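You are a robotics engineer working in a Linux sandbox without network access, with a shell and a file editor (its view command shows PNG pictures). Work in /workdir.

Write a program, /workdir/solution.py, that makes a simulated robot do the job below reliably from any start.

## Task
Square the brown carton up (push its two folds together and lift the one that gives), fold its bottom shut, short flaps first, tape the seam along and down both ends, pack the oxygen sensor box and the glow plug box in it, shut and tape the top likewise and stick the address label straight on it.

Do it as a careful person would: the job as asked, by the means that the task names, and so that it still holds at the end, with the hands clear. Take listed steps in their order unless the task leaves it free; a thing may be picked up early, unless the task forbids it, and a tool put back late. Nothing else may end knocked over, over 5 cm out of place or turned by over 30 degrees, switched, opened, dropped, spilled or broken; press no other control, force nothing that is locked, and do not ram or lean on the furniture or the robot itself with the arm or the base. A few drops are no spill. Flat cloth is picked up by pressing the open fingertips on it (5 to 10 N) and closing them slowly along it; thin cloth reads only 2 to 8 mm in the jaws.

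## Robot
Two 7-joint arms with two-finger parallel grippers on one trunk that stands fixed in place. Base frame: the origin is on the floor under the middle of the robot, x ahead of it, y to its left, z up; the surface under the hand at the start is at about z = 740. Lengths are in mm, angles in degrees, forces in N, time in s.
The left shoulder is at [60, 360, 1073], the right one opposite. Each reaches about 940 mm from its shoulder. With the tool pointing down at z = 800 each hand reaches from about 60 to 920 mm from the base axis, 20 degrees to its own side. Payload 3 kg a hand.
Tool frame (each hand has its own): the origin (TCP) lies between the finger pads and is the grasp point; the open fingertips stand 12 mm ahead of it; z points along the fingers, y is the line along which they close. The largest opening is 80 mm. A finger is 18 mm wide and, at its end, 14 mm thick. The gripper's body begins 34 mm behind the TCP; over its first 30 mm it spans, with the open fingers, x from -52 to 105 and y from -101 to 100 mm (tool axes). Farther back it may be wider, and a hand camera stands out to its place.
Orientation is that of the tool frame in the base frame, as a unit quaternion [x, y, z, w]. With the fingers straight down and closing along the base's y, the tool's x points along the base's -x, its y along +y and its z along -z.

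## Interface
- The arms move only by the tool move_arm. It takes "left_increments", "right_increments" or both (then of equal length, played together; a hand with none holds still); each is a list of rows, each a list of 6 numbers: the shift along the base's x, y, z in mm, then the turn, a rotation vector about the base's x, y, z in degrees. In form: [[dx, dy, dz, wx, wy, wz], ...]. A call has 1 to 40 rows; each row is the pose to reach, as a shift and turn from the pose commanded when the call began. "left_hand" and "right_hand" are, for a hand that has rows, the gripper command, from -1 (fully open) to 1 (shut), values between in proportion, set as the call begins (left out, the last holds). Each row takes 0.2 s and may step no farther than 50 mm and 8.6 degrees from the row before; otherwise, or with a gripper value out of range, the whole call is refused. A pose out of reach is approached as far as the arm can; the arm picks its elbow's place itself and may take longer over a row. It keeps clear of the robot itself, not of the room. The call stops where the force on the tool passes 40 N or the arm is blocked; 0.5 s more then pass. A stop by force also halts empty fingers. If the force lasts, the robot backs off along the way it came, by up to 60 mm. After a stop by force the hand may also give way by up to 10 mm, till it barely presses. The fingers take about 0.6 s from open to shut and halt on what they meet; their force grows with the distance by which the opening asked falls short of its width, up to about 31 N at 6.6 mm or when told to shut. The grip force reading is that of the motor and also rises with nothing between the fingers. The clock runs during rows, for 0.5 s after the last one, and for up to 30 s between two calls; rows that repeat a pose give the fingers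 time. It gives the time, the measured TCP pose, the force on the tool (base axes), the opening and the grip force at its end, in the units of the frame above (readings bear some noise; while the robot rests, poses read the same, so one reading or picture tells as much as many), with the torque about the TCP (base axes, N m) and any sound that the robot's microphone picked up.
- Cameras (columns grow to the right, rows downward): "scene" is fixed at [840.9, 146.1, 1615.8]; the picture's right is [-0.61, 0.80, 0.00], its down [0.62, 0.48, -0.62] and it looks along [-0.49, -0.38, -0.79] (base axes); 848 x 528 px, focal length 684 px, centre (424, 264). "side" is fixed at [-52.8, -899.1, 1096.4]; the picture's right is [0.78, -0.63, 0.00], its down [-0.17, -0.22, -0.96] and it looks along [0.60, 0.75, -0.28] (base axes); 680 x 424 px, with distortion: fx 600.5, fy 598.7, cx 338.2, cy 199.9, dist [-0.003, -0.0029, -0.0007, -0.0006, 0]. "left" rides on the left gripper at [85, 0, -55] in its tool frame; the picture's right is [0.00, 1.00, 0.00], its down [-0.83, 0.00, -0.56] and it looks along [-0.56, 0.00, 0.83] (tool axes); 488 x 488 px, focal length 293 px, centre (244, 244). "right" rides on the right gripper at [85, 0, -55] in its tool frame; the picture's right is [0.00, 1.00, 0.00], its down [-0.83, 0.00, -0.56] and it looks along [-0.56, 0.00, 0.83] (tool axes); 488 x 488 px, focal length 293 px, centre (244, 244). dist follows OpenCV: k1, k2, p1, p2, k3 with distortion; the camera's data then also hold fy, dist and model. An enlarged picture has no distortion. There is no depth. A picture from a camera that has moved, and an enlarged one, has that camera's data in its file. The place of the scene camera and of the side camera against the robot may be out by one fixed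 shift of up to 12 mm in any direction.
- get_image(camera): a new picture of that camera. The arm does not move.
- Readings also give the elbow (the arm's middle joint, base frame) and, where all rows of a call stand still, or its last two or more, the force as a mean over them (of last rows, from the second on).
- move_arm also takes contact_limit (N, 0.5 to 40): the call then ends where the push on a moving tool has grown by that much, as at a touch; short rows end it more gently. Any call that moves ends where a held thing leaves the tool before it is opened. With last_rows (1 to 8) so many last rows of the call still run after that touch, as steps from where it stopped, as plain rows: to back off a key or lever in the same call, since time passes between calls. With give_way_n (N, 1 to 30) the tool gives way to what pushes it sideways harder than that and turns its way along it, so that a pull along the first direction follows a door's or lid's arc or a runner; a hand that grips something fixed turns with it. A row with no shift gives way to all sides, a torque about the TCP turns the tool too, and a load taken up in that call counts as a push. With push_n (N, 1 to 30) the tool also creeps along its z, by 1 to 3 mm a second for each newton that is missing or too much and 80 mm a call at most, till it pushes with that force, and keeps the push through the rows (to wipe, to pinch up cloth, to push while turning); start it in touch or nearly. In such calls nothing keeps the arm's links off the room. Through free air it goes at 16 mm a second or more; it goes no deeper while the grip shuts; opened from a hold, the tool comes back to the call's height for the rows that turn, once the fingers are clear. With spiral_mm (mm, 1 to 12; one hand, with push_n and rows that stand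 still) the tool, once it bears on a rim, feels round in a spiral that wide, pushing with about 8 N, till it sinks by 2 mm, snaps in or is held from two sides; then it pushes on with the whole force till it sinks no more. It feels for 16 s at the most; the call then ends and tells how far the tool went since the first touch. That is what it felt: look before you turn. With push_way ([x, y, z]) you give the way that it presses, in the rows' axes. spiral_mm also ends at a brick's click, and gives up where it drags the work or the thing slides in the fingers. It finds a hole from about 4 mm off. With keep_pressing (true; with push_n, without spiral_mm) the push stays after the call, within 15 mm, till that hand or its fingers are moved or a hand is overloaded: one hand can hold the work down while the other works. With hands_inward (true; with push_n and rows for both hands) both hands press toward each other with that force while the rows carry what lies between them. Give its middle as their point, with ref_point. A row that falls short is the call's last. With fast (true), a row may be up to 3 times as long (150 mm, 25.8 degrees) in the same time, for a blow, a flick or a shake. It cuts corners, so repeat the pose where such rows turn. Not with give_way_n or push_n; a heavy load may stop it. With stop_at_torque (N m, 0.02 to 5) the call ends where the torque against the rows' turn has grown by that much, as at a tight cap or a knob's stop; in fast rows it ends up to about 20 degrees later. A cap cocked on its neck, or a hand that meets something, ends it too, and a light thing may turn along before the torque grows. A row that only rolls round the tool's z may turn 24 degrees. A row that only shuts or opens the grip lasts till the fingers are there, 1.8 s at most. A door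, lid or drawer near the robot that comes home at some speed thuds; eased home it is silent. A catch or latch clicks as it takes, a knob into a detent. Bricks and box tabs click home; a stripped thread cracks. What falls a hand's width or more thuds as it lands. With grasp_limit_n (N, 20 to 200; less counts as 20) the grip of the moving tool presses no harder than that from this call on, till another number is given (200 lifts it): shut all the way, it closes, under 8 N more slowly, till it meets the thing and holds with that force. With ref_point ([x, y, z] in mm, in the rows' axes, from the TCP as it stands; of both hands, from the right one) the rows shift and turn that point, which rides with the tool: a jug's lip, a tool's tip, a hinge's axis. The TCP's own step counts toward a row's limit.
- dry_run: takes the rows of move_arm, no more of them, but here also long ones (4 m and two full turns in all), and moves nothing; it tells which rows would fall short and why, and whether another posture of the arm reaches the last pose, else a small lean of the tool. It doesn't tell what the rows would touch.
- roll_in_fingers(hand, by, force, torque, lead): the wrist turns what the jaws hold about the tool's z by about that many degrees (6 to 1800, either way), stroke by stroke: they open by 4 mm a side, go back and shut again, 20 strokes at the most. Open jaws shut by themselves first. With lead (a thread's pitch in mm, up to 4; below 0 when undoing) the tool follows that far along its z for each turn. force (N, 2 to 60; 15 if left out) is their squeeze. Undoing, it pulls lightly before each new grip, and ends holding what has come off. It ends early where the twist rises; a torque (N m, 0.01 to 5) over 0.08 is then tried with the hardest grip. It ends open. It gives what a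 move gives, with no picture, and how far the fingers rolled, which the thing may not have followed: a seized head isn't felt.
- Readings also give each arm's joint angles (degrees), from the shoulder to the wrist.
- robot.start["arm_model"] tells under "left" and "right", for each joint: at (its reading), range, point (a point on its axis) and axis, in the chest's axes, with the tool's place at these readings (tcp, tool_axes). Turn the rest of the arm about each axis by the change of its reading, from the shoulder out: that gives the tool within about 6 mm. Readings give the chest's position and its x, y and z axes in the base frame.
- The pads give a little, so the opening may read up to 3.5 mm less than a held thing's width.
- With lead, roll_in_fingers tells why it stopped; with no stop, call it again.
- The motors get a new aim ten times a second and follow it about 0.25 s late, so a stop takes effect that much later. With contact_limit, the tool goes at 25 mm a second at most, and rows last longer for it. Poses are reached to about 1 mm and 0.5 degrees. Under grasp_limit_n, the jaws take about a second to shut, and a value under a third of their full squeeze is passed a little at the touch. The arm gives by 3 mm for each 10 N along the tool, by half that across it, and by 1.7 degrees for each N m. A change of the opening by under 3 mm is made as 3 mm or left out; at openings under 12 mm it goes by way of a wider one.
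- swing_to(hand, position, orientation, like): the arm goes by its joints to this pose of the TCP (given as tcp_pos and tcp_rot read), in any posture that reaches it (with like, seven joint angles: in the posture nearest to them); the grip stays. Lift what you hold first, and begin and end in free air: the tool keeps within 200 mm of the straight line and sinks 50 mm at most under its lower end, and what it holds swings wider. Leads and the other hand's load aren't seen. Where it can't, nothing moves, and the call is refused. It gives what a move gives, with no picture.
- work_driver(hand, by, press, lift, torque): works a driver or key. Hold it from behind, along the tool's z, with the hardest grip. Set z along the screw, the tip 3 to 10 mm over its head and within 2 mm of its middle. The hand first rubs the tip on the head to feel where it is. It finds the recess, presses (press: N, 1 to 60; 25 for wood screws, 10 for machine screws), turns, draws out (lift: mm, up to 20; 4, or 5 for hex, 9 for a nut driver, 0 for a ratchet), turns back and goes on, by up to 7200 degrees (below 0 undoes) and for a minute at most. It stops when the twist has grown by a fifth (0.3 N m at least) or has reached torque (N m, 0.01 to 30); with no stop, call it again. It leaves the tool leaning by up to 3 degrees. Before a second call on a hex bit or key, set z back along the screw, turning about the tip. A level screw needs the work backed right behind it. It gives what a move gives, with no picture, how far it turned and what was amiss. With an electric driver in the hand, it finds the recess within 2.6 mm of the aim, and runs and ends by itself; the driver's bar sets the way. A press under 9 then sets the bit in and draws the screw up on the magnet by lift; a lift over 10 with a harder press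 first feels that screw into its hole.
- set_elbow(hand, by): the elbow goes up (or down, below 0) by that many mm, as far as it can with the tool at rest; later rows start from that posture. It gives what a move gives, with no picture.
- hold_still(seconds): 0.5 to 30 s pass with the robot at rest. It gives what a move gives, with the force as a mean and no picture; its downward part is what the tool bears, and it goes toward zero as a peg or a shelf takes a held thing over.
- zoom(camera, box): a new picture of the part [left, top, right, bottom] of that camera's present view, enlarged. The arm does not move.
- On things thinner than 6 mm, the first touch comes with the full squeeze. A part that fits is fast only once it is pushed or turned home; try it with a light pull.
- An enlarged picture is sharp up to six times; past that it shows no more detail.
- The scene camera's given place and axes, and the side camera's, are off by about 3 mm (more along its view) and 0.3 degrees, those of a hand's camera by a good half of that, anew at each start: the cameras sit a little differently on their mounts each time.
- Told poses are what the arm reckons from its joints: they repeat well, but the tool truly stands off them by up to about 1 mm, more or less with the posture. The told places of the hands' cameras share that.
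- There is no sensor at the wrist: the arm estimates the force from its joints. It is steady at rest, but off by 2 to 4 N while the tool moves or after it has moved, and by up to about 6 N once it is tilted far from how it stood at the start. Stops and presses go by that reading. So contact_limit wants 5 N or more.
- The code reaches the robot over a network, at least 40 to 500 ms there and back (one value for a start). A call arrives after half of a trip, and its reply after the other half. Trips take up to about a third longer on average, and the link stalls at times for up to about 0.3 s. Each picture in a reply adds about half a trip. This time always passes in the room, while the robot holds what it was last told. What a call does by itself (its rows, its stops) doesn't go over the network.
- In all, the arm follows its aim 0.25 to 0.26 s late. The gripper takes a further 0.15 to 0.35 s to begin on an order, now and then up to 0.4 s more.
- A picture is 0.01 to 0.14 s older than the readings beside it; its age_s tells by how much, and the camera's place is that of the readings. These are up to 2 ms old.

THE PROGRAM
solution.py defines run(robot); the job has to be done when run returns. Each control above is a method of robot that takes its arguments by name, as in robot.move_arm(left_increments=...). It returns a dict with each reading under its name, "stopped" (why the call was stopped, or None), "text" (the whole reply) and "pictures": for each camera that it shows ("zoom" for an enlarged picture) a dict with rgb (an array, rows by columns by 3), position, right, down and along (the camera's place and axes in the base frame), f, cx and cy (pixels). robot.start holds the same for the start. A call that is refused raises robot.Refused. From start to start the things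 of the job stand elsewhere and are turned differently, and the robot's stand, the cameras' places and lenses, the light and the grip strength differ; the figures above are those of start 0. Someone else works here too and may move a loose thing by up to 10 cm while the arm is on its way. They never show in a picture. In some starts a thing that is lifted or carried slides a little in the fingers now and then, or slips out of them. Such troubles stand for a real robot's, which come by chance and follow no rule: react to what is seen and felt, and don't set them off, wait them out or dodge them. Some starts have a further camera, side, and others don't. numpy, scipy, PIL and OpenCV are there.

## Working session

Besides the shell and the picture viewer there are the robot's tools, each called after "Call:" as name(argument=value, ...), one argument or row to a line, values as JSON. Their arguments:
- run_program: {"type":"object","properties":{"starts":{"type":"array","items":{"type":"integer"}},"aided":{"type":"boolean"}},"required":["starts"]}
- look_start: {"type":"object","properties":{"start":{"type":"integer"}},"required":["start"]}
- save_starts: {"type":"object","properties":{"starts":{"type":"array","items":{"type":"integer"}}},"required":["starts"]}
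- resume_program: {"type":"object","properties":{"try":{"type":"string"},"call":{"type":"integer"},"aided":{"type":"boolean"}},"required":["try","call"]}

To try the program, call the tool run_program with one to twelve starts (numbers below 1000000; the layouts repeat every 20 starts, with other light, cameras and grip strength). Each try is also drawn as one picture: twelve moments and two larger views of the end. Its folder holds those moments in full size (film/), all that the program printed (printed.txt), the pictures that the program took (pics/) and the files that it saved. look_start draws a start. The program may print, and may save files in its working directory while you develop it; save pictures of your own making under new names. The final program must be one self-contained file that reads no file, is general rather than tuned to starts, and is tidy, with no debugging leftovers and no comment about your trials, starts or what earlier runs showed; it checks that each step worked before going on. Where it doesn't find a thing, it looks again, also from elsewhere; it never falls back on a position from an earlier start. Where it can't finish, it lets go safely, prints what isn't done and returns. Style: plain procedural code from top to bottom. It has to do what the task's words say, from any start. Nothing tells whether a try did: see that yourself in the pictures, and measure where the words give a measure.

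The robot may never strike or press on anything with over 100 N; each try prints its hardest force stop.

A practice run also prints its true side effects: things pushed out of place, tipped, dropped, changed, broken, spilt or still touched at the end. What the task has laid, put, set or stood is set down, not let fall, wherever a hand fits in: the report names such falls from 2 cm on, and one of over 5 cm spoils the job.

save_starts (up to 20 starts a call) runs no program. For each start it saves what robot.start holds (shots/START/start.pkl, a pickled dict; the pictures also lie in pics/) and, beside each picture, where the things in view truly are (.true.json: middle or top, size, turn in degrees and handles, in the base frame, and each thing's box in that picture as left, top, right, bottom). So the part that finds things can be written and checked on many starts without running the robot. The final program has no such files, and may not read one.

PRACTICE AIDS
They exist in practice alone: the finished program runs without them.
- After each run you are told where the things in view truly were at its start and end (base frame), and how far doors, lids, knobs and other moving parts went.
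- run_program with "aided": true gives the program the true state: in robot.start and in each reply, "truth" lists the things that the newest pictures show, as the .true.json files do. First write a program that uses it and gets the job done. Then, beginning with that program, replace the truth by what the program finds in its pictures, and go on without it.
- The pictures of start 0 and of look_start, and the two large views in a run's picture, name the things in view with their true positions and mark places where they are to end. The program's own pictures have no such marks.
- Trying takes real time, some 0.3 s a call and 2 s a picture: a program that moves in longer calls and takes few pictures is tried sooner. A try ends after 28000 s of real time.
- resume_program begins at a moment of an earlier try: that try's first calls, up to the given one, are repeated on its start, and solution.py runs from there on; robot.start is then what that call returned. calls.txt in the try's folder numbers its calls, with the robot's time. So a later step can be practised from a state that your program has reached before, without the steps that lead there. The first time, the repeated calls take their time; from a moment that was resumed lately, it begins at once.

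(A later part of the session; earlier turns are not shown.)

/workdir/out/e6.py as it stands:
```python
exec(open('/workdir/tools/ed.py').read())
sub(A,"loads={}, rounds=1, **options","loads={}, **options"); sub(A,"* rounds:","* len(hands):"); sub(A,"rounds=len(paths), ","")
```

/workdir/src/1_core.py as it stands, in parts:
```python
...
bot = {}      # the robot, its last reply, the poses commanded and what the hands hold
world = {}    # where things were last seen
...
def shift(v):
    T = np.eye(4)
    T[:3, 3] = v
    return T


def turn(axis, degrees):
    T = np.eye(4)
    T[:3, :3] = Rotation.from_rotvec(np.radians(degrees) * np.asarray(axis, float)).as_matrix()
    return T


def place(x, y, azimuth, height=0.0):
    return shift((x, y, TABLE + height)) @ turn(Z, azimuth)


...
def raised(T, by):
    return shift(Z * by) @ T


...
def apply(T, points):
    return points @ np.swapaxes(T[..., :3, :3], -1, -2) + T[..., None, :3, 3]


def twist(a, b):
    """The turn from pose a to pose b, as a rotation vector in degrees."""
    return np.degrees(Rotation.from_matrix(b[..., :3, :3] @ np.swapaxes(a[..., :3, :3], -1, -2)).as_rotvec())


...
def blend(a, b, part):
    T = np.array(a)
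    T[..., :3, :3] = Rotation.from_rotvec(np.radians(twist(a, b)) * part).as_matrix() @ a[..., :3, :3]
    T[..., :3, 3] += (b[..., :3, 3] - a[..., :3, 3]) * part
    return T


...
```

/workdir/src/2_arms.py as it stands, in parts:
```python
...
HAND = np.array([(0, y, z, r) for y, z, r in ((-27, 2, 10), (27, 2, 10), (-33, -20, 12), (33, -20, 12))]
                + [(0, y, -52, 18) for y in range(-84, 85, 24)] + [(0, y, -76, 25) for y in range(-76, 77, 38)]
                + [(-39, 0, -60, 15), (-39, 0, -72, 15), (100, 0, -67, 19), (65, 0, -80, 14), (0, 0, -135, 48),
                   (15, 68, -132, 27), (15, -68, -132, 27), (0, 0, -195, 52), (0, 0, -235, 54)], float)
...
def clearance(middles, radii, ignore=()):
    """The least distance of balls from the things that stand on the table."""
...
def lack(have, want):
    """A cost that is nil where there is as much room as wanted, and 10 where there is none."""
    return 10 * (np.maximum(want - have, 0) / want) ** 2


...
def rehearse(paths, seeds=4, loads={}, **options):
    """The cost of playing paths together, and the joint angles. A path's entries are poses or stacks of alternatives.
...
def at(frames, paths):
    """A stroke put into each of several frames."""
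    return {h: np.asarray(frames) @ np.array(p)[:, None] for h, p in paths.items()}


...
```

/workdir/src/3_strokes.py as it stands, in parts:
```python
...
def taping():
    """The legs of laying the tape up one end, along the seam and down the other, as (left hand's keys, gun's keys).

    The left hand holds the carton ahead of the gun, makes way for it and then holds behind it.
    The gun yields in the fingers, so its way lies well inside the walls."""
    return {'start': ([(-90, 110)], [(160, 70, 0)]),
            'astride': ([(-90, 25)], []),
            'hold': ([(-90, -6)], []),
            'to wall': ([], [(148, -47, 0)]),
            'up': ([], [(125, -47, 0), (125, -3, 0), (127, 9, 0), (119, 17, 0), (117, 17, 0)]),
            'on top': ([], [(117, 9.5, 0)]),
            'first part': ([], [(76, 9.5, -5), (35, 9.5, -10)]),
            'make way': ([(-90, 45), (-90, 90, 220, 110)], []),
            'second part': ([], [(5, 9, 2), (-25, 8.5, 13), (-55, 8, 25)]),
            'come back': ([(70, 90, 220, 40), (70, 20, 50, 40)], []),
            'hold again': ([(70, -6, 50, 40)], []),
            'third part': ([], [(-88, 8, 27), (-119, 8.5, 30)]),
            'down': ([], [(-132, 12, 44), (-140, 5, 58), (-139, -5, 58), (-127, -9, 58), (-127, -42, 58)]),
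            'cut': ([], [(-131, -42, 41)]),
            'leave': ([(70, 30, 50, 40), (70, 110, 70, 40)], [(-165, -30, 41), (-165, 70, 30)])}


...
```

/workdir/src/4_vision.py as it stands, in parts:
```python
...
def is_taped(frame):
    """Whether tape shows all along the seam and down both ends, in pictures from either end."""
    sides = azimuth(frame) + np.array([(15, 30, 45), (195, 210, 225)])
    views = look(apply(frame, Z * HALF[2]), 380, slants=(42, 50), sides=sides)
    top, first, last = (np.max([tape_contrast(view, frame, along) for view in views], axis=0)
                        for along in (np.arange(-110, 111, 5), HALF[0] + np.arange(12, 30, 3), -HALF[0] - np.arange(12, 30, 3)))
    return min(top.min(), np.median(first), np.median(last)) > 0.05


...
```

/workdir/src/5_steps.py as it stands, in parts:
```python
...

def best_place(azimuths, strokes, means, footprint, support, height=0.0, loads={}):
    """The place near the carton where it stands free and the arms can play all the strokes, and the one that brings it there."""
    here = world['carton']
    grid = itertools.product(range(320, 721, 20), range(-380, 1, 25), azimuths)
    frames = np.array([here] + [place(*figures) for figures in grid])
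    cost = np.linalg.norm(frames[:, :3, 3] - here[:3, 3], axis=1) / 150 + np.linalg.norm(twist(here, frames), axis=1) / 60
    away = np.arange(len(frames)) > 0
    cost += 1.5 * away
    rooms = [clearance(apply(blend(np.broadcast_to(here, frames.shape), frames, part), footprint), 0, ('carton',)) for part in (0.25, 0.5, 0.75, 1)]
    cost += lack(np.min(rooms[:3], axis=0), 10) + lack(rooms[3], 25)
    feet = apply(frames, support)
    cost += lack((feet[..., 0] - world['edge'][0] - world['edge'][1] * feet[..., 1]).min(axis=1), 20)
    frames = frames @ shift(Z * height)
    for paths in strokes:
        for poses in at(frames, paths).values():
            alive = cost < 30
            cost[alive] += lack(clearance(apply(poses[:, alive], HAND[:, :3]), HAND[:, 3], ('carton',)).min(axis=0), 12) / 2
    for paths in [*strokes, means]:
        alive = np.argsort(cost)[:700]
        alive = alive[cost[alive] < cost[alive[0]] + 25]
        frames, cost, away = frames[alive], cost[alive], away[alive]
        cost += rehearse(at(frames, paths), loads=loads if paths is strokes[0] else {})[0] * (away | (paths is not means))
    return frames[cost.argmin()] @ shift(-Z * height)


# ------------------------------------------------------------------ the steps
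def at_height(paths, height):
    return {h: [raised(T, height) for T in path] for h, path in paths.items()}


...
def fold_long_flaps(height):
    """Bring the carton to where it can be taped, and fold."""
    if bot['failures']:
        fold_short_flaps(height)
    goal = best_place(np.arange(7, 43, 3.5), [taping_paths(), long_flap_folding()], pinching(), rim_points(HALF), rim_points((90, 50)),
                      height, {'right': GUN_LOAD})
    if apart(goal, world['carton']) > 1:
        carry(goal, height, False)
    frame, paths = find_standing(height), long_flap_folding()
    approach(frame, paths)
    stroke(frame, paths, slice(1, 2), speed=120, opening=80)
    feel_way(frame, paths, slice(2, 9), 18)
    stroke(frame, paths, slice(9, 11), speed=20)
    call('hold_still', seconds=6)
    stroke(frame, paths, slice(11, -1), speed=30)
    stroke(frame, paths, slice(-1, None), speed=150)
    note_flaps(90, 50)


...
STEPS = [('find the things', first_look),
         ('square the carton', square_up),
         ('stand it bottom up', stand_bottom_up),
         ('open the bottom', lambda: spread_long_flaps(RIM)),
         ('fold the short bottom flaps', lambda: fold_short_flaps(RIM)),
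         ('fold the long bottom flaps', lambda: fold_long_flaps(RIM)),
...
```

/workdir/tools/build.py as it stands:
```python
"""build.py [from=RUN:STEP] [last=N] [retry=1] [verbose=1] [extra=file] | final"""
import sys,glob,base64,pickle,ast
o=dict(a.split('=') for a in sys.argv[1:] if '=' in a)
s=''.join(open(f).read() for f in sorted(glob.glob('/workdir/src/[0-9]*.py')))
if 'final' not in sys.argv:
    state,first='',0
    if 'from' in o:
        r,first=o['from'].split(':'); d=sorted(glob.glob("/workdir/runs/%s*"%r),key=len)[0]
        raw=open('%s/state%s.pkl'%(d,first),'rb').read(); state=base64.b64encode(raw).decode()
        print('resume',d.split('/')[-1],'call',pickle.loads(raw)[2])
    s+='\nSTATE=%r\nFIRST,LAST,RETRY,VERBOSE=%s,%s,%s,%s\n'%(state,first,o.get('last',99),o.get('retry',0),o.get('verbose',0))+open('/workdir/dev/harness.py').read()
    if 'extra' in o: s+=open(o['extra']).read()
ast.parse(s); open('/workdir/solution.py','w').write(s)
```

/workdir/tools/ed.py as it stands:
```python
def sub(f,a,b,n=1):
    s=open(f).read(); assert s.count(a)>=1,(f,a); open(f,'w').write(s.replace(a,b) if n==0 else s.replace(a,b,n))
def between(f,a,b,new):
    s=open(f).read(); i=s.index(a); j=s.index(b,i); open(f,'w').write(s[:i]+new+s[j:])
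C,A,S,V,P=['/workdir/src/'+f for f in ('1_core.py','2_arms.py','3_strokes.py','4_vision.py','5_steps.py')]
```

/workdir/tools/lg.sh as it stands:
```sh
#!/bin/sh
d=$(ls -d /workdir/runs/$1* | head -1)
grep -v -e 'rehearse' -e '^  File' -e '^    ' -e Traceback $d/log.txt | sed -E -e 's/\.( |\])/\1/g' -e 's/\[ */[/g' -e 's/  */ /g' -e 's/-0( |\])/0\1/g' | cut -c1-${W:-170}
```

```bash
cd /workdir && for r in 099 100 101; do echo == $r; W=220 tools/lg.sh $r | grep -v -e '^ fit' -e swing | sed -E 's/move_ //; s/L\[[^]]*\] F\[[^]]*\] o[0-9]+ //' | awk '/F\[/ || /tape/ || /note/ || /carton/' | sed -n 1,60p | grep -e 'o2[0-9]\.' -e tape -e note -e carton | head -34; done | cut -c1-150
```

```text
== 099
 tape gun [536.5 -638.5 -8.3] true None None
 #21 R[400 -635 769] F[0 -1 3] o22.1 | [535 -637 769] -8.0 t0 
 #22 R[401 -635 769] F[0 -1 1] o22.1 
 #23 R[420 -638 871] F[-1 0 -3] o22.1 [-0.1 -0.2 0.1] | [546 -638 820] -8.0 t21 
 #25 R[479 -646 970] F[-1 1 -4] o22.1 [0 0.1 -0.1] | [572 -642 867] -8.0 t47 
 #27 R[554 -656 1070] F[-1 0 -6] o22.1 [0.1 0 -0.1] | [602 -646 936] -8.0 t70 
 #30 R[519 -619 1070] F[0 0 -5] o22.1 [0.1 0.1 0.1] | [568 -608 936] -8.0 t69 
 #32 R[520 -619 1070] F[2 -5 -4] o22.1 [0 0.1 0 ] | [476 -595 931] 172.0 t107 
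 #34 R[555 -625 1000] F[1 -4 1] o22.1 [-0.2 0.2 -0.2] | [475 -596 878] 172.0 t123 
 #36 R[608 -631 950] F[-1 -5 0] o22.1 [0.1 0.1 -0.2] | [498 -599 855] 172.0 t139 
 #38 R[646 -638 888] F[-1 -2 -1] o22.1 [-0.1 0.2 0 ] | [514 -601 824] 172.0 t155 
 #40 R[666 -641 827] F[0 -3 0] o22.1 [0.2 0.3 0.2] | [523 -602 794] 172.0 t169 
 #42 R[673 -642 785] F[0 0 -1] o22.1 [-0.2 0 0 ] | [526 -603 772] 172.0 t178 
 #44 R[673 -642 770] F[2 -1 2] o22.1 [0 0.2 0.1] | [526 -603 768] 172.0 t178 
 tape gun [584.9 -586.7 -2.3] true [526.0, -603.0, 767.0] 172.0
 tape gun [585.3 -586.6 -1.9] true [526.0, -603.0, 767.0] 172.0
 tape gun [584.2 -587 -2.1] true [526.0, -603.0, 767.0] 172.0
 tape gun [584.3 -586.8 -2.1] true [526.0, -603.0, 767.0] 172.0
 tape gun [585.2 -586.9 -1.9] true [526.0, -603.0, 767.0] 172.0
FAILED 1 flip Trouble('could not get over the tape gun')
== 100
STEP 6 tape the bottom call 132 t 347.2
 carton bottom up [519.6 -203.7 25.2] [87.3 92.4 56.8 56.5 2.6] true front [486.0, -125.0, 876.0] yaw -156.0 tilt 90 mid [519 -205 876] bbf=53 fbf=52 
 #146 R[494 -650 770] F[-1 -1 0] o22.1 | [535 -637 769] -7.0 t0 
 #147 R[494 -650 770] F[-1 0 1] o22.1 
 #148 R[494 -650 1000] F[0 -1 -5] o22.1 [0.2 0.4 0.2] | [534 -637 997] -7.0 t2 
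note trouble: no way for the arm: it found no way there; nothing moved
 #161 R[696 -123 1180] F[1 -5 -3] o22.1 [-0.3 0.1 0 ] | [710 -113 1141] 120.0 t92 
 #163 R[494 -650 1000] F[-1 0 -4] o22.1 [0 0.1 -0.1] | [535 -637 997] -7.0 t2 
 #164 R[494 -649 792] F[0 -1 -4] o22.1 [0 0.2 0.1] | [535 -636 788] -7.0 t2 
 #165 R[494 -649 771] F[0 0 -3] o22.1 ["stopped in row 10 (right hand): the force on the tool changed by as much as was asked; the commanded pose now 
 carton bottom up [518.8 -203.9 25 ] [92.9 91.4 55.3 56.9 2.8] true front [486.0, -125.0, 876.0] yaw -156.0 tilt 90 mid [519 -205 876] bbf=53 fbf=52 l
 #182 R[495 -648 771] F[1 0 2] o22.1 | [536 -636 769] -6.0 t0 
 #183 R[495 -649 771] F[0 0 2] o22.1 
 #184 R[495 -649 1000] F[0 -1 -5] o22.1 [0.2 0.3 0 ] | [536 -636 996] -6.0 t3 
 #187 R[696 -124 1180] F[1 -5 -2] o22.1 [-0.4 0.3 -0.1] gap3 | [710 -114 1141] 128.0 t92 
 #189 R[696 -124 1180] F[1 -4 -2] o22.1 [-0.4 0.2 -0.2] | [710 -113 1141] 128.0 t92 
 #190 R[696 -124 1180] F[1 -5 -2] o22.1 [-0.4 0.1 -0.1] 
 #191 R[685 -129 1063] F[1 -6 -3] o22.1 [-0.4 0.1 0 ] | [698 -118 1023] 127.0 t92 
 #192 R[657 -142 1127] F[1 -4 -4] o22.1 ['heard: rip'] [-0.4 0.2 0 ] | [671 -132 1087] 129.0 t92 
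 #193 R[657 -142 1126] F[1 -4 -3] o22.1 [-0.4 0.2 0.1] | [671 -132 1086] 129.0 t92 
 #194 R[656 -142 1124] F[1 -4 -3] o22.1 [-0.5 0 -0.1] | [670 -132 1084] 130.0 t92 
 #195 R[656 -141 1122] F[0 -4 -2] o22.1 [-0.6 0 0.1] | [670 -131 1082] 130.0 t92 
 #196 R[657 -142 1121] F[1 -3 3] o22.1 ['heard: snap, rip'] [-0.7 0.1 0 ] | [671 -132 1081] 133.0 t92 
 #197 R[657 -142 1121] F[1 -4 6] o22.1 [-0.7 0.2 -0.1] 
 #198 R[634 -152 1118] F[3 -4 5] o22.1 ['heard: rip'] [-0.4 0.4 0.1] | [644 -144 1076] -175.0 t92 
 #199 R[610 -164 1112] F[4 -4 5] o22.1 ['heard: rip'] [-0.6 0.7 0.1] | [617 -157 1070] -166.0 t92 
 #200 R[610 -164 1112] F[2 -4 4] o22.1 [-0.5 0.6 0 ] | [617 -157 1069] -166.0 t92 
 #201 R[550 -192 1122] F[3 -3 6] o22.2 ['heard: rip, rip'] [-0.6 0.3 0.1] | [564 -182 1082] 118.0 t92 
 #202 R[491 -219 1124] F[3 -5 12] o22.1 ['heard: rip'] [-0.2 -0.1 0.1] | [514 -206 1090] 31.0 t91 
 #203 R[429 -249 1118] F[2 -4 6] o22.1 ['heard: rip'] [-0.4 -0.2 0.2] | [457 -232 1090] 29.0 t91 
 #204 R[429 -249 1118] F[0 -5 8] o22.1 [-0.4 -0.3 0 ] gap21 | [457 -232 1090] 29.0 t92 
 #205 R[429 -249 1118] F[0 -6 8] o22.1 [-0.6 -0.3 0.1] gap23 | [457 -233 1090] 28.0 t91 
 #206 R[394 -265 1116] F[2 -4 4] o22.1 ['heard: rip'] [-0.2 0 0.1] | [423 -248 1089] 28.0 t91 
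 #207 R[357 -282 1113] F[2 -3 4] o22.1 ['heard: rip'] [-0.2 -0.2 -0.1] | [387 -265 1088] 28.0 t91 
== 101
 carton bottom up [519.2 -203.8 25.3] [89.8 91.7 56.5 57.3 3 ] true front [486.0, -125.0, 876.0] yaw -156.0 tilt 90 mid [519 -205 876] bbf=53 fbf=52 l
 #146 R[494 -649 771] F[-1 0 -1] o22.1 | [535 -637 769] -8.0 t0 
 #147 R[494 -649 771] F[-1 -1 0] o22.1 
 #148 R[495 -648 1000] F[0 -1 -4] o22.1 ([0.1, 0.2, -0.1], 20.8) | [536 -636 997] -8.0 t2 
note lane 0
 #151 R[696 -124 1180] F[0 -4 -2] o22.1 ([-0.6, 0.2, -0.1], 20.5) gap28 | [710 -113 1141] 123.0 t93 
 #153 R[696 -124 1180] F[0 -4 -2] o22.1 ([-0.6, 0.1, -0.2], 21.0) | [709 -113 1141] 124.0 t93 
 #154 R[696 -124 1180] F[0 -4 -2] o22.1 ([-0.4, 0.1, -0.2], 21.1) 
 #155 R[685 -129 1063] F[1 -7 -2] o22.1 ([-0.5, 0.0, -0.0], 21.3) | [699 -119 1024] 134.0 t92 
 #156 R[657 -142 1127] F[2 -6 -4] o22.1 ['heard: rip'] ([-0.2, 0.3, -0.1], 20.6) | [671 -132 1086] 143.0 t91 
 #157 R[656 -142 1126] F[2 -6 -4] o22.1 ([-0.3, 0.2, -0.1], 21.1) | [670 -132 1085] 143.0 t91 
 #158 R[657 -142 1123] F[1 -6 -3] o22.1 ([-0.4, 0.0, -0.0], 20.9) | [671 -132 1082] 143.0 t91 
 #159 R[657 -141 1122] F[1 -6 -2] o22.1 ([-0.5, 0.2, -0.1], 21.1) | [671 -132 1081] 143.0 t91 
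 #160 R[657 -142 1122] F[2 -6 6] o22.1 ['heard: rip'] ([-0.5, 0.1, -0.0], 20.7) | [670 -132 1081] 140.0 t91 
 #161 R[634 -153 1119] F[3 -4 6] o22.1 ['heard: rip'] ([-0.6, 0.3, 0.0], 20.9) | [645 -145 1076] -168.0 t91 
 #162 R[611 -164 1113] F[2 -5 5] o22.1 ['heard: rip'] ([-0.6, 0.5, -0.0], 20.6) | [617 -157 1070] -161.0 t91 
 #163 R[610 -164 1113] F[1 -6 5] o22.1 ([-0.6, 0.5, -0.3], 20.8) | [617 -157 1069] -161.0 t91 
 #164 R[550 -192 1123] F[2 -3 8] o22.1 ['heard: rip'] ([-0.6, 0.3, -0.0], 21.2) | [565 -182 1083] 73.0 t91 
 #165 R[491 -221 1126] F[2 -3 7] o22.1 ['heard: rip, rip'] ([-0.5, 0.1, 0.2], 21.4) | [513 -207 1090] 28.0 t91 
 #166 R[430 -249 1119] F[2 -3 5] o22.1 ['heard: rip'] ([-0.2, -0.1, 0.3], 21.1) | [459 -233 1090] 27.0 t91 
 #167 R[430 -249 1119] F[2 -3 6] o22.1 ([-0.2, -0.0, 0.1], 20.9) gap22 
 #168 R[430 -250 1119] F[2 -4 5] o22.1 ([-0.4, -0.1, 0.1], 21.0) gap23 | [459 -234 1090] 26.0 t90 
 #169 R[394 -266 1117] F[3 -4 6] o22.1 ['heard: rip'] ([-0.2, -0.2, 0.2], 21.0) | [424 -249 1089] 26.0 t91 
 #170 R[357 -283 1114] F[3 -4 3] o22.1 ['heard: rip'] ([-0.2, -0.3, 0.3], 20.8) | [388 -266 1088] 26.0 t90 
 #171 R[282 -318 1021] F[-3 -6 -2] o23.4 ([-0.8, 0.7, 0.0], 21.7) | [320 -298 1011] 25.0 t91 
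 #172 R[284 -318 1002] F[-2 -6 -2] o24.2 ([-0.8, 0.7, 0.2], 20.5) | [323 -298 991] 25.0 t91 
 #173 R[317 -302 1046] F[1 -6 -4] o24.3 ([-0.6, 0.5, -0.1], 21.5) | [351 -285 1021] 24.0 t90 
 #174 R[316 -303 1173] F[0 -5 -4] o23.4 ([-0.6, 0.3, -0.1], 21.1) | [346 -288 1142] 24.0 t90 
note lane 50
note direct room -15
 #178 R[674 -78 1180] F[1 -4 -3] o22.1 ([-0.3, 0.0, -0.1], 21.0) gap23 | [689 -69 1137] -108.0 t90 
 #179 R[674 -78 1180] F[1 -4 -3] o22.1 ([-0.4, 0.0, -0.2], 21.3) | [689 -69 1137] -110.0 t90 
 #180 R[674 -78 1180] F[1 -5 -3] o22.1 ([-0.3, 0.1, -0.2], 21.1) | [689 -69 1137] -109.0 t90 
 #181 R[663 -82 1063] F[1 -5 -3] o22.1 ([-0.6, 0.1, -0.1], 20.8) | [678 -74 1020] -109.0 t90 
```

```bash
cd /workdir && cat > out/e1.py <<'EOF'
exec(open('/workdir/tools/ed.py').read())
sub(S,"[(125, -47, 0), (125, -3, 0), (127, 9, 0), (119, 17, 0), (117, 17, 0)]","[(126, -47, 0), (114, -7, 0), (127, 7, 0), (119, 17, 0), (117, 17, 0)]")
sub(S,"[(76, 9.5, -5), (35, 9.5, -10)]","[(76, 9.5, -3), (35, 9.5, -6)]")
sub(S,"[(-132, 12, 44), (-140, 5, 58), (-139, -5, 58), (-127, -9, 58), (-127, -42, 58)]","[(-132, 12, 44), (-140, 5, 58), (-139, -5, 64), (-127, -9, 75), (-123, -42, 75)]")
between(P,"def best_place(","# ------------------------------------------------------------------ the steps",'''def best_place(azimuths, strokes, means, footprint, support, height=0.0, loads={}):
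    """The place near the carton where it stands free and the arms can play all the strokes, and the one that brings it there."""
    here = world['carton']

    def best_of(places):
        frames = np.array([here] + places)
        away = np.arange(len(frames)) > 0
        cost = np.linalg.norm(frames[:, :3, 3] - here[:3, 3], axis=1) / 150 + np.linalg.norm(twist(here, frames), axis=1) / 60 + 1.5 * away
        on_way = [blend(np.broadcast_to(here, frames.shape), frames, part) for part in (0.25, 0.5, 0.75, 1)]
        rooms = clearance(apply(np.array(on_way), footprint), 0, ('carton',))
        feet = apply(frames, support)
        cost += lack(rooms[:3].min(axis=0), 10) + lack(rooms[3], 25)
        cost += lack((feet[..., 0] - world['edge'][0] - world['edge'][1] * feet[..., 1]).min(axis=1), 20)
        for paths in strokes:
            for poses in at(raised(frames, height), paths).values():
                alive = cost < 30
                cost[alive] += lack(clearance(apply(poses[:, alive], HAND[:, :3]), HAND[:, 3], ('carton',)).min(axis=0), 12) / 2
        for paths in [*strokes, means]:
            alive = np.argsort(cost)[:700]
            alive = alive[cost[alive] < cost[alive[0]] + 25]
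            frames, cost, away = frames[alive], cost[alive], away[alive]
            effort = rehearse(at(raised(frames, height), paths), loads=loads if paths is strokes[0] else {})[0]
            cost += effort * (away | (paths is not means))
        return frames[cost.argmin()]
    rough = best_of([place(*figures) for figures in itertools.product(range(320, 721, 20), range(-380, 1, 25), azimuths)])
    return best_of([shift((x, y, 0)) @ rough @ turn(Z, a) for x, y, a in itertools.product((-10, 0, 10), (-12, 0, 12), (-2, 0, 2))])


''')
sub(P,"np.arange(7, 43, 3.5)","np.arange(11, 44, 4)")
EOF
python3 out/e1.py
cat > dev/x_wall.py <<'EOF'
_move=move
def move(paths,**o):
    if bot['right','busy']=='tape gun' and list(paths)==['right'] and o.get('speed')==25:
        for T in np.reshape(paths['right'],(-1,4,4)):
            a=bot['right']
            for part in ((0.33,0.66,1) if 30<abs(T[2,3]-a[2,3])<46 else (1,)): _move({'right':blend(a,T,part)},**o)
        return False
    return _move(paths,**o)
STEPS[7:]=[]
EOF
python3 tools/build.py from=097_start1:5 verbose=4 last=7 retry=0 extra=dev/x_wall.py
```

```text
resume 097_start1 call 108
```

Call:
resume_program(
  try="097_start1",
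  call=108,
  aided=true,
)

```text
start 1: the program ran to its end; ended at 516 s after 106 calls; force stops 0; side effects: none; picture: runs/102_start1/film.png
truly, at the start (base frame, mm): brown carton middle [440.0, -226.0, 742.0], turned -86.0 degrees; oxygen sensor box middle [401.0, 19.0, 760.0], turned 117.0 degrees; brown carton inside top [395.0, -229.0, 828.0], turned -86.0 degrees; glow plug box middle [454.0, 201.0, 757.0], turned 45.0 degrees; address label middle [590.0, 38.0, 815.0], turned -65.0 degrees; label feeder middle [613.0, 49.0, 777.0], turned -65.0 degrees; brown carton left wall middle [437.0, -191.0, 749.0], turned to 2.0 degrees (shut 90.0, open 0.0); brown carton left top flap middle [527.0, -185.0, 749.0], turned to 0.0 degrees (shut 90.0, open 0.0); brown carton front top flap middle [533.0, -220.0, 742.0], turned to 0.0 degrees (shut 90.0, open 0.0); brown carton back wall middle [450.0, -396.0, 752.0], turned to 178.0 degrees (shut 90.0, open 0.0); brown carton left bottom flap middle [348.0, -197.0, 749.0], turned to 0.0 degrees (shut 90.0, open 0.0); brown carton back top flap middle [544.0, -390.0, 752.0], turned to 0.0 degrees (shut 90.0, open 0.0); brown carton front bottom flap middle [346.0, -232.0, 742.0], turned to 0.0 degrees (shut 90.0, open 0.0); brown carton back bottom flap middle [357.0, -402.0, 752.0], turned to 0.0 degrees (shut 90.0, open 0.0); brown carton right wall middle [452.0, -431.0, 745.0], turned to 2.0 degrees (shut 90.0, open 0.0); brown carton right top flap middle [542.0, -425.0, 745.0], turned to -0.0 degrees (shut 90.0, open 0.0)
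truly, at the end (base frame, mm): brown carton middle [520.0, -113.0, 876.0], turned -156.0 degrees; oxygen sensor box middle [401.0, 19.0, 760.0], turned 117.0 degrees; brown carton inside top [555.0, -192.0, 921.0], turned -156.0 degrees; glow plug box middle [454.0, 201.0, 757.0], turned 45.0 degrees; address label middle [590.0, 38.0, 815.0], turned -65.0 degrees; brown carton left bottom flap middle [624.0, -160.0, 918.0], turned to 97.2 degrees (shut 90.0, open 0.0); brown carton right bottom flap middle [481.0, -227.0, 918.0], turned to 97.4 degrees (shut 90.0, open 0.0); brown carton front bottom flap middle [537.0, -152.0, 927.0], turned to 90.4 degrees (shut 90.0, open 0.0); brown carton back bottom flap middle [568.0, -234.0, 927.0], turned to 90.4 degrees (shut 90.0, open 0.0); brown carton left wall middle [664.0, -144.0, 876.0], turned to 88.2 degrees (shut 90.0, open 0.0); brown carton right wall middle [441.0, -243.0, 876.0], turned to 88.2 degrees (shut 90.0, open 0.0); brown carton back wall middle [586.0, -274.0, 876.0], turned to 91.8 degrees (shut 90.0, open 0.0); brown carton left top flap middle [664.0, -144.0, 787.0], turned to -0.0 degrees (shut 90.0, open 0.0); label feeder middle [613.0, 49.0, 777.0], turned -65.0 degrees; brown carton right top flap middle [441.0, -243.0, 787.0], turned to 0.0 degrees (shut 90.0, open 0.0); brown carton front top flap middle [520.0, -114.0, 783.0], turned to 1.7 degrees (shut 90.0, open 0.0)
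truly, parts that move: brown carton left wall turns from 90 (shut) to 0 (open) degrees: 2 at the start, 2 to 135 on the way, 88.2 at the end; brown carton left top flap turns from 90 (shut) to 0 (open) degrees: 0 at the start, 0 to 0 on the way, -0 at the end; brown carton front top flap turns from 90 (shut) to 0 (open) degrees: 0 at the start, 0 to 1.8 on the way, 1.7 at the end; brown carton back wall turns from 90 (shut) to 0 (open) degrees: 178 at the start, 45 to 178 on the way, 91.8 at the end; brown carton left bottom flap turns from 90 (shut) to 0 (open) degrees: 0 at the start, 0 to 172 on the way, 97.2 at the end; brown carton back top flap turns from 90 (shut) to 0 (open) degrees: 0 at the start, 0 to 1.5 on the way, 1.1 at the end; brown carton front bottom flap turns from 90 (shut) to 0 (open) degrees: 0 at the start, -11.8 to 90.5 on the way, 90.4 at the end; brown carton back bottom flap turns from 90 (shut) to 0 (open) degrees: 0 at the start, -11.8 to 90.6 on the way, 90.4 at the end
DONE to 6 call 214 MB 289 cpu 36
```

```bash
cd /workdir; W=220 tools/lg.sh 102 | grep -v -e '^ fit' -e swing | sed -E 's/move_ //; s/L\[[^]]*\] F\[[^]]*\] o[0-9]+ //' | grep -e 'o2[0-9]\.' -e tape -e note -e carton -e place | cut -c1-150
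```

```text
 place [550 -193 21] 22s
 carton bottom up [549.1 -192.3 21.3] [94.5 86.9 -6.2 -5.6 0.8] true front [518.0, -111.0, 876.0] yaw -159.0 tilt 90 mid [548.5 -192.5 876 ] bbf=-6 fb
STEP 6 tape the bottom call 137 t 359.4
 carton bottom up [548.7 -192.4 21.8] [90.8 89.4 56 57.4 2.2] true front [519.0, -111.0, 876.0] yaw -159.0 tilt 90 mid [548.5 -193 876 ] bbf=53 fbf=52
 #151 R[494 -649 771] F[1 1 0] o22.1 | [535 -637 769] -8.0 t0 
 #152 R[494 -649 771] F[0 1 0] o22.1 
 #153 R[495 -650 1001] F[-1 0 -4] o22.1 ([-0.0, 0.2, -0.1], 21.0) | [535 -637 998] -8.0 t2 
 #156 R[730 -122 1180] F[2 -6 -3] o22.1 ([-0.4, 0.1, 0.1], 21.0) gap24 | [745 -113 1141] 123.0 t92 
 #158 R[730 -122 1180] F[2 -6 -3] o22.1 ([-0.5, 0.2, 0.1], 21.1) 
 #159 R[730 -122 1180] F[2 -6 -3] o22.1 ([-0.4, 0.2, 0.1], 20.8) 
 #160 R[719 -127 1063] F[1 -5 -2] o22.1 ([-0.6, 0.1, -0.2], 21.2) | [733 -118 1025] 123.0 t92 
 #161 R[700 -134 1064] F[5 -4 -3] o22.2 ['heard: rip'] ([-0.2, -0.4, -0.2], 20.8) | [716 -124 1026] 69.0 t92 
 #162 R[695 -136 1077] F[4 -4 -4] o22.7 ['heard: rip'] ([-0.1, -0.5, -0.1], 21.1) | [713 -127 1039] 50.0 t92 
 #163 R[692 -137 1090] F[4 -4 -5] o23.0 ([0.0, -0.4, -0.2], 20.7) | [709 -127 1052] 38.0 t91 
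 #164 R[688 -139 1103] F[4 -4 -5] o23.5 ['heard: rip'] ([0.1, -0.3, 0.0], 20.6) | [707 -129 1066] 32.0 t91 
 #165 R[699 -135 1118] F[1 -4 -4] o22.1 ([-0.3, 0.1, -0.1], 21.4) | [714 -126 1077] 110.0 t92 
 #166 R[690 -138 1127] F[1 -4 -4] o22.1 ([-0.4, 0.3, -0.1], 21.1) | [705 -129 1086] 135.0 t91 
 #167 R[689 -138 1128] F[1 -4 -3] o22.1 ([-0.4, 0.2, -0.1], 21.2) | [704 -130 1087] 134.0 t91 
 #168 R[689 -138 1127] F[1 -4 -3] o22.1 ([-0.4, 0.1, -0.0], 20.9) | [704 -129 1086] 134.0 t91 
 #169 R[689 -139 1124] F[1 -4 -2] o22.1 ([-0.6, 0.3, 0.1], 21.1) | [704 -131 1083] 135.0 t91 
 #170 R[689 -139 1122] F[1 -5 -2] o22.1 ([-0.5, 0.3, 0.0], 20.7) | [704 -130 1081] 134.0 t91 
 #171 R[689 -138 1122] F[2 -4 4] o22.1 ['heard: rip'] ([-0.6, 0.3, 0.0], 21.2) | [704 -130 1081] 136.0 t91 
 #172 R[689 -138 1122] F[2 -4 7] o22.1 ([-0.6, 0.4, 0.0], 20.9) | [704 -130 1081] 137.0 t91 
 #173 R[660 -150 1120] F[4 -5 6] o22.1 ['heard: rip'] ([-0.4, 0.4, 0.0], 20.9) | [672 -143 1078] 179.0 t92 
 #174 R[630 -162 1117] F[1 -5 6] o22.1 ['heard: rip'] ([-0.5, 0.6, -0.1], 21.6) gap38 | [641 -156 1075] -170.0 t91 
 #175 R[630 -162 1117] F[1 -5 7] o22.1 ([-0.6, 0.5, 0.0], 20.5) | [641 -156 1074] -169.0 t91 
 #176 R[579 -182 1123] F[4 -5 7] o22.1 ['heard: rip, rip'] ([-0.5, 0.5, 0.1], 20.8) | [594 -174 1082] 84.0 t91 
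 #177 R[519 -206 1125] F[2 -4 12] o22.1 ['heard: rip'] ([-0.5, -0.0, 0.1], 20.9) | [542 -195 1090] 26.0 t91 
 #178 R[456 -232 1119] F[3 -4 4] o22.1 ['heard: rip'] ([-0.2, -0.2, 0.0], 21.3) | [486 -218 1090] 24.0 t91 
 #179 R[456 -232 1119] F[2 -5 5] o22.1 ([-0.3, -0.1, 0.1], 20.1) gap22 
 #180 R[456 -232 1119] F[3 -5 5] o22.1 ([-0.4, -0.2, 0.0], 21.3) gap23 | [486 -218 1090] 23.0 t91 
 #181 R[420 -246 1117] F[3 -4 6] o22.1 ['heard: rip'] ([-0.2, -0.4, 0.2], 20.6) | [451 -231 1089] 23.0 t91 
 #182 R[382 -261 1113] F[2 -4 4] o22.1 ['heard: rip'] ([-0.3, -0.3, 0.0], 21.2) | [414 -246 1088] 23.0 t91 
 #183 R[332 -281 1095] F[2 -4 -3] o22.1 ([-0.5, 0.4, 0.1], 21.4) | [369 -264 1078] 23.0 t91 
 #184 R[320 -286 1083] F[2 -4 -2] o22.1 ([-0.6, 0.3, 0.1], 20.9) | [358 -269 1069] 23.0 t91 
 #185 R[307 -291 1071] F[2 -4 -3] o22.1 ([-0.6, 0.4, 0.2], 21.1) | [346 -273 1060] 23.0 t91 
 #186 R[293 -296 1059] F[1 -5 -3] o22.1 ([-0.3, 0.3, 0.1], 21.0) | [333 -279 1052] 22.0 t91 
 #187 R[283 -301 1034] F[1 -5 -2] o22.1 ([-0.6, 0.4, -0.1], 21.2) | [323 -283 1032] 22.0 t91 
 #188 R[281 -302 1023] F[-2 -6 -2] o22.1 ([-0.6, 0.6, 0.1], 21.3) | [321 -284 1023] 22.0 t91 
 #189 R[278 -303 1012] F[-3 -6 -3] o22.2 ['heard: rip'] ([-0.7, 0.7, -0.1], 20.6) | [318 -285 1013] 22.0 t91 
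 #190 R[277 -303 1000] F[-4 -6 -3] o22.7 ([-0.8, 0.6, 0.0], 21.3) | [317 -285 1003] 22.0 t91 
 #191 R[277 -303 989] F[-4 -6 -2] o22.7 ['heard: rip'] ([-0.8, 0.6, 0.1], 21.0) | [317 -285 993] 22.0 t91 
 #192 R[279 -303 978] F[-5 -6 -2] o22.9 ['heard: rip'] ([-0.7, 0.6, -0.0], 20.7) | [318 -285 981] 22.0 t91 
 #193 R[280 -302 967] F[-3 -6 -2] o23.2 ([-0.9, 0.6, 0.2], 21.1) | [320 -285 969] 22.0 t91 
 #194 R[341 -278 1046] F[1 -5 -5] o23.5 ([-0.3, 0.5, -0.2], 20.8) | [376 -262 1024] 22.0 t91 
 #195 R[339 -278 1172] F[0 -4 -4] o23.2 ['heard: snap'] ([-0.4, 0.4, -0.2], 20.9) | [370 -264 1143] 22.0 t91 
note direct room -1
 #198 R[494 -648 1002] F[0 0 -4] o22.1 ([-0.0, 0.4, -0.0], 21.0) | [537 -637 998] -8.0 t2 
 #199 R[494 -648 792] F[-1 -1 -5] o22.1 ([0.2, 0.2, 0.2], 21.4) | [537 -636 788] -8.0 t2 
 #200 R[494 -648 771] F[0 -1 -3] o22.1 ["stopped in row 10 (right hand): the force on the tool changed by as much as was asked; the commanded pose now
 carton bottom up [553.5 -192.9 24.5] [88.5 86.1 99.8 79.7 2.1] true front [520.0, -113.0, 876.0] yaw -156.0 tilt 90 mid [553 -193.5 876 ] ftf=2 lbf=9
 tape left 68 71 69 70 69 68 68 68 69 68 67 67 65 64 63 61 59 57 54 52 48 44 42
 tape right 9 7 12 20 29 36 42 46 48 52 55 58 60 62 64 65 66 69 68 71 71 72 75
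 tape left 10 9 8 8 8 8
 tape right 4 8 7 5 5 5
note taped True
```

```bash
cd /workdir; ls runs/102_start1/pics | tail -6; cat tools/tile.py | head -20; python3 tools/tile.py out/t.png 2 488 $(ls runs/102_start1/pics/*.png | tail -2)
```

```text
249_right.json
249_right.png
253_left.json
253_left.png
254_right.json
254_right.png
import sys
from PIL import Image, ImageDraw
out=sys.argv[1]; cols=int(sys.argv[2]); w=int(sys.argv[3]); fs=sys.argv[4:]
ims=[Image.open(f).convert('RGB') for f in fs]
ims=[im.resize((w,int(im.height*w/im.width)),Image.LANCZOS) for im in ims]
rows=[ims[i:i+cols] for i in range(0,len(ims),cols)]
H=sum(max(i.height for i in r) for r in rows)
W=Image.new('RGB',(w*cols,H)); y=0; k=0
for r in rows:
    for j,im in enumerate(r):
        W.paste(im,(j*w,y)); ImageDraw.Draw(W).text((j*w+3,y+3),fs[k].split('/')[-1][:-4],fill=(0,255,0)); k+=1
    y+=max(i.height for i in r)
W.save(out)
```

View /workdir/out/t.png

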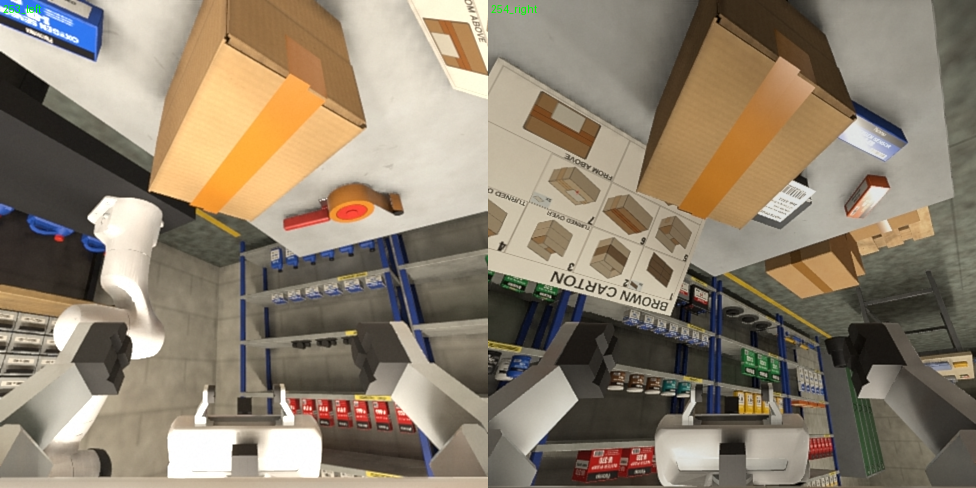

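```bash
cd /workdir && sed -i 's/np.median(last)) > 0.05/np.median(last)) > 0.035/' src/4_vision.py && python3 tools/build.py from=102_start1:7 retry=1
```

```text
resume 102_start1 call 214
```

Call:
resume_program(
  try="102_start1",
  call=214,
  aided=true,
)

```text
start 1: the program ran to its end; ended at 1227 s after 294 calls; force stops 0; side effects: none; picture: runs/103_start1/film.png
truly, at the start (base frame, mm): brown carton middle [440.0, -226.0, 742.0], turned -86.0 degrees; oxygen sensor box middle [401.0, 19.0, 760.0], turned 117.0 degrees; brown carton inside top [395.0, -229.0, 828.0], turned -86.0 degrees; glow plug box middle [454.0, 201.0, 757.0], turned 45.0 degrees; address label middle [590.0, 38.0, 815.0], turned -65.0 degrees; label feeder middle [613.0, 49.0, 777.0], turned -65.0 degrees; brown carton left wall middle [437.0, -191.0, 749.0], turned to 2.0 degrees (shut 90.0, open 0.0); brown carton left top flap middle [527.0, -185.0, 749.0], turned to 0.0 degrees (shut 90.0, open 0.0); brown carton front top flap middle [533.0, -220.0, 742.0], turned to 0.0 degrees (shut 90.0, open 0.0); brown carton back wall middle [450.0, -396.0, 752.0], turned to 178.0 degrees (shut 90.0, open 0.0); brown carton left bottom flap middle [348.0, -197.0, 749.0], turned to 0.0 degrees (shut 90.0, open 0.0); brown carton back top flap middle [544.0, -390.0, 752.0], turned to 0.0 degrees (shut 90.0, open 0.0); brown carton front bottom flap middle [346.0, -232.0, 742.0], turned to 0.0 degrees (shut 90.0, open 0.0); brown carton back bottom flap middle [357.0, -402.0, 752.0], turned to 0.0 degrees (shut 90.0, open 0.0); brown carton right wall middle [452.0, -431.0, 745.0], turned to 2.0 degrees (shut 90.0, open 0.0); brown carton right top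 flap middle [542.0, -425.0, 745.0], turned to -0.0 degrees (shut 90.0, open 0.0)
truly, at the end (base frame, mm): brown carton middle [515.0, -120.0, 792.0], turned 31.0 degrees; oxygen sensor box middle [566.0, -199.0, 764.0], turned 121.0 degrees; glow plug box middle [567.0, -200.0, 801.0], turned -59.0 degrees; address label middle [586.0, -227.0, 845.0], turned -58.0 degrees
truly, parts that move: brown carton left wall turns from 90 (shut) to 0 (open) degrees: 2 at the start, 2 to 90 on the way, 88.3 at the end; brown carton left top flap turns from 90 (shut) to 0 (open) degrees: 0 at the start, 0 to 172 on the way, 97.5 at the end; brown carton front top flap turns from 90 (shut) to 0 (open) degrees: 0 at the start, -12.2 to 90.5 on the way, 90.5 at the end; brown carton back wall turns from 90 (shut) to 0 (open) degrees: 178 at the start, 90 to 178 on the way, 91.7 at the end; brown carton left bottom flap turns from 90 (shut) to 0 (open) degrees: 0 at the start, 0 to 97.4 on the way, 92.9 at the end; brown carton back top flap turns from 90 (shut) to 0 (open) degrees: 0 at the start, -11.9 to 90.5 on the way, 90.4 at the end; brown carton front bottom flap turns from 90 (shut) to 0 (open) degrees: 0 at the start, -11.4 to 90.5 on the way, 90 at the end; brown carton back bottom flap turns from 90 (shut) to 0 (open) degrees: 0 at the start, -11.1 to 90.6 on the way, 90 at the end
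DONE to 18 call 506 MB 295 cpu 110
```

```bash
cd /workdir && W=170 tools/lg.sh 103 | grep -e STEP -e note -e hover -e '^ tape [lr]' -e heard -e '^ place' | sed -E 's/move_ //; s/L\[[^]]*\] F\[[^]]*\] o[0-9]+ //' | cut -c1-130
```

```text
STEP 7 turn the carton on end call 214 t 516.1
 place [550 -192 17] 15s
hover left bottom up 175 0 80 3
hover right bottom up 174 0 80 0
hover left bottom up 97 0 57 9
hover right bottom up 99 0 56 6
STEP 8 set it upright call 253 t 606.7
hover left on end 67 0 39 7
STEP 9 open the top call 270 t 650.6
 place [560 -205 53] 19s
hover left upright 227 0 65 0
hover right upright 231 0 65 5
STEP 10 pack the oxygen sensor box call 283 t 701.7
STEP 11 pack the glow plug box call 306 t 752.9
STEP 12 fold the short top flaps call 329 t 804.1
hover left upright 185 2 46 3
hover right upright 183 1 46 5
STEP 13 fold the long top flaps call 349 t 844.7
 place [560 -192 23] 25s
hover left upright 178 0 91 1
hover right upright 182 2 90 7
hover left upright 177 0 101 8
hover right upright 179 0 102 8
STEP 14 tape the top call 378 t 932.6
hover left upright 215 0 101 8
 #402 R[700 -137 1043] F[2 -4 -4] o22.1 ['heard: rip, rip'] ([-0.6, 0.4, 0.1], 20.6) 
 #405 R[700 -137 1038] F[1 -4 0] o22.1 ['heard: rip'] ([-0.6, 0.2, -0.1], 20.7) 
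 #408 R[670 -149 1036] F[3 -4 7] o22.1 ['heard: rip'] ([-0.5, 0.4, 0.1], 20.8) 
 #409 R[641 -162 1033] F[3 -3 6] o22.1 ['heard: rip'] ([-0.6, 0.5, 0.1], 20.9) gap40 
 #411 R[591 -183 1039] F[4 -4 7] o22.1 ['heard: rip'] ([-0.4, 0.3, 0.1], 21.5) 
 #412 R[531 -208 1041] F[3 -3 10] o22.1 ['heard: rip'] ([-0.3, 0.1, 0.2], 21.2) 
 #413 R[468 -234 1035] F[3 -3 6] o22.1 ['heard: rip, rip'] ([-0.1, -0.2, 0.2], 20.5) 
 #416 R[432 -249 1032] F[4 -4 7] o22.1 ['heard: rip'] ([-0.2, -0.3, 0.4], 21.0) 
 #417 R[394 -265 1030] F[2 -5 4] o22.1 ['heard: rip'] ([-0.3, -0.1, 0.2], 21.1) 
 #418 R[291 -307 930] F[-2 -6 -2] o22.2 ['heard: rip'] ([-0.8, 0.8, 0.1], 20.7) 
 #419 R[292 -307 882] F[-3 -7 -2] o23.8 ['heard: rip, snap, rip'] ([-0.7, 1.0, 0.2], 20.9) 
 #421 R[352 -282 1089] F[2 -4 -5] o23.2 ['heard: snap'] ([-0.2, 0.3, 0.1], 20.5) 
note direct room 10
 tape left 72 73 72 72 71 71 72 71 70 70 70 69 69 67 67 65 63 62 59 55 52 48 45
 tape right 7 9 16 24 31 39 44 48 52 55 56 59 61 63 65 66 66 67 69 69 71 72 75
 tape left 18 17 16 16 15 15
 tape right 6 8 9 10 10 9
note taped True
STEP 15 turn the carton for the label call 440 t 1076.9
 place [560 -193 33] 12s
hover left shut 164 0 77 0
hover right shut 165 0 77 0
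STEP 16 take the label call 462 t 1120.3
STEP 17 stick the label on call 476 t 1148.6
hover left shut 183 0 65 1
STEP 18 smooth the label call 489 t 1185.9
note label [2.5 -43.2 0 ] [586.0, -227.0, 845.0] -58.0 true front [515.0, -120.0, 792.0] yaw 31.0 tilt 90 mid [561.5 -193.5 792 ]
note the label lies 0 degrees off straight
```

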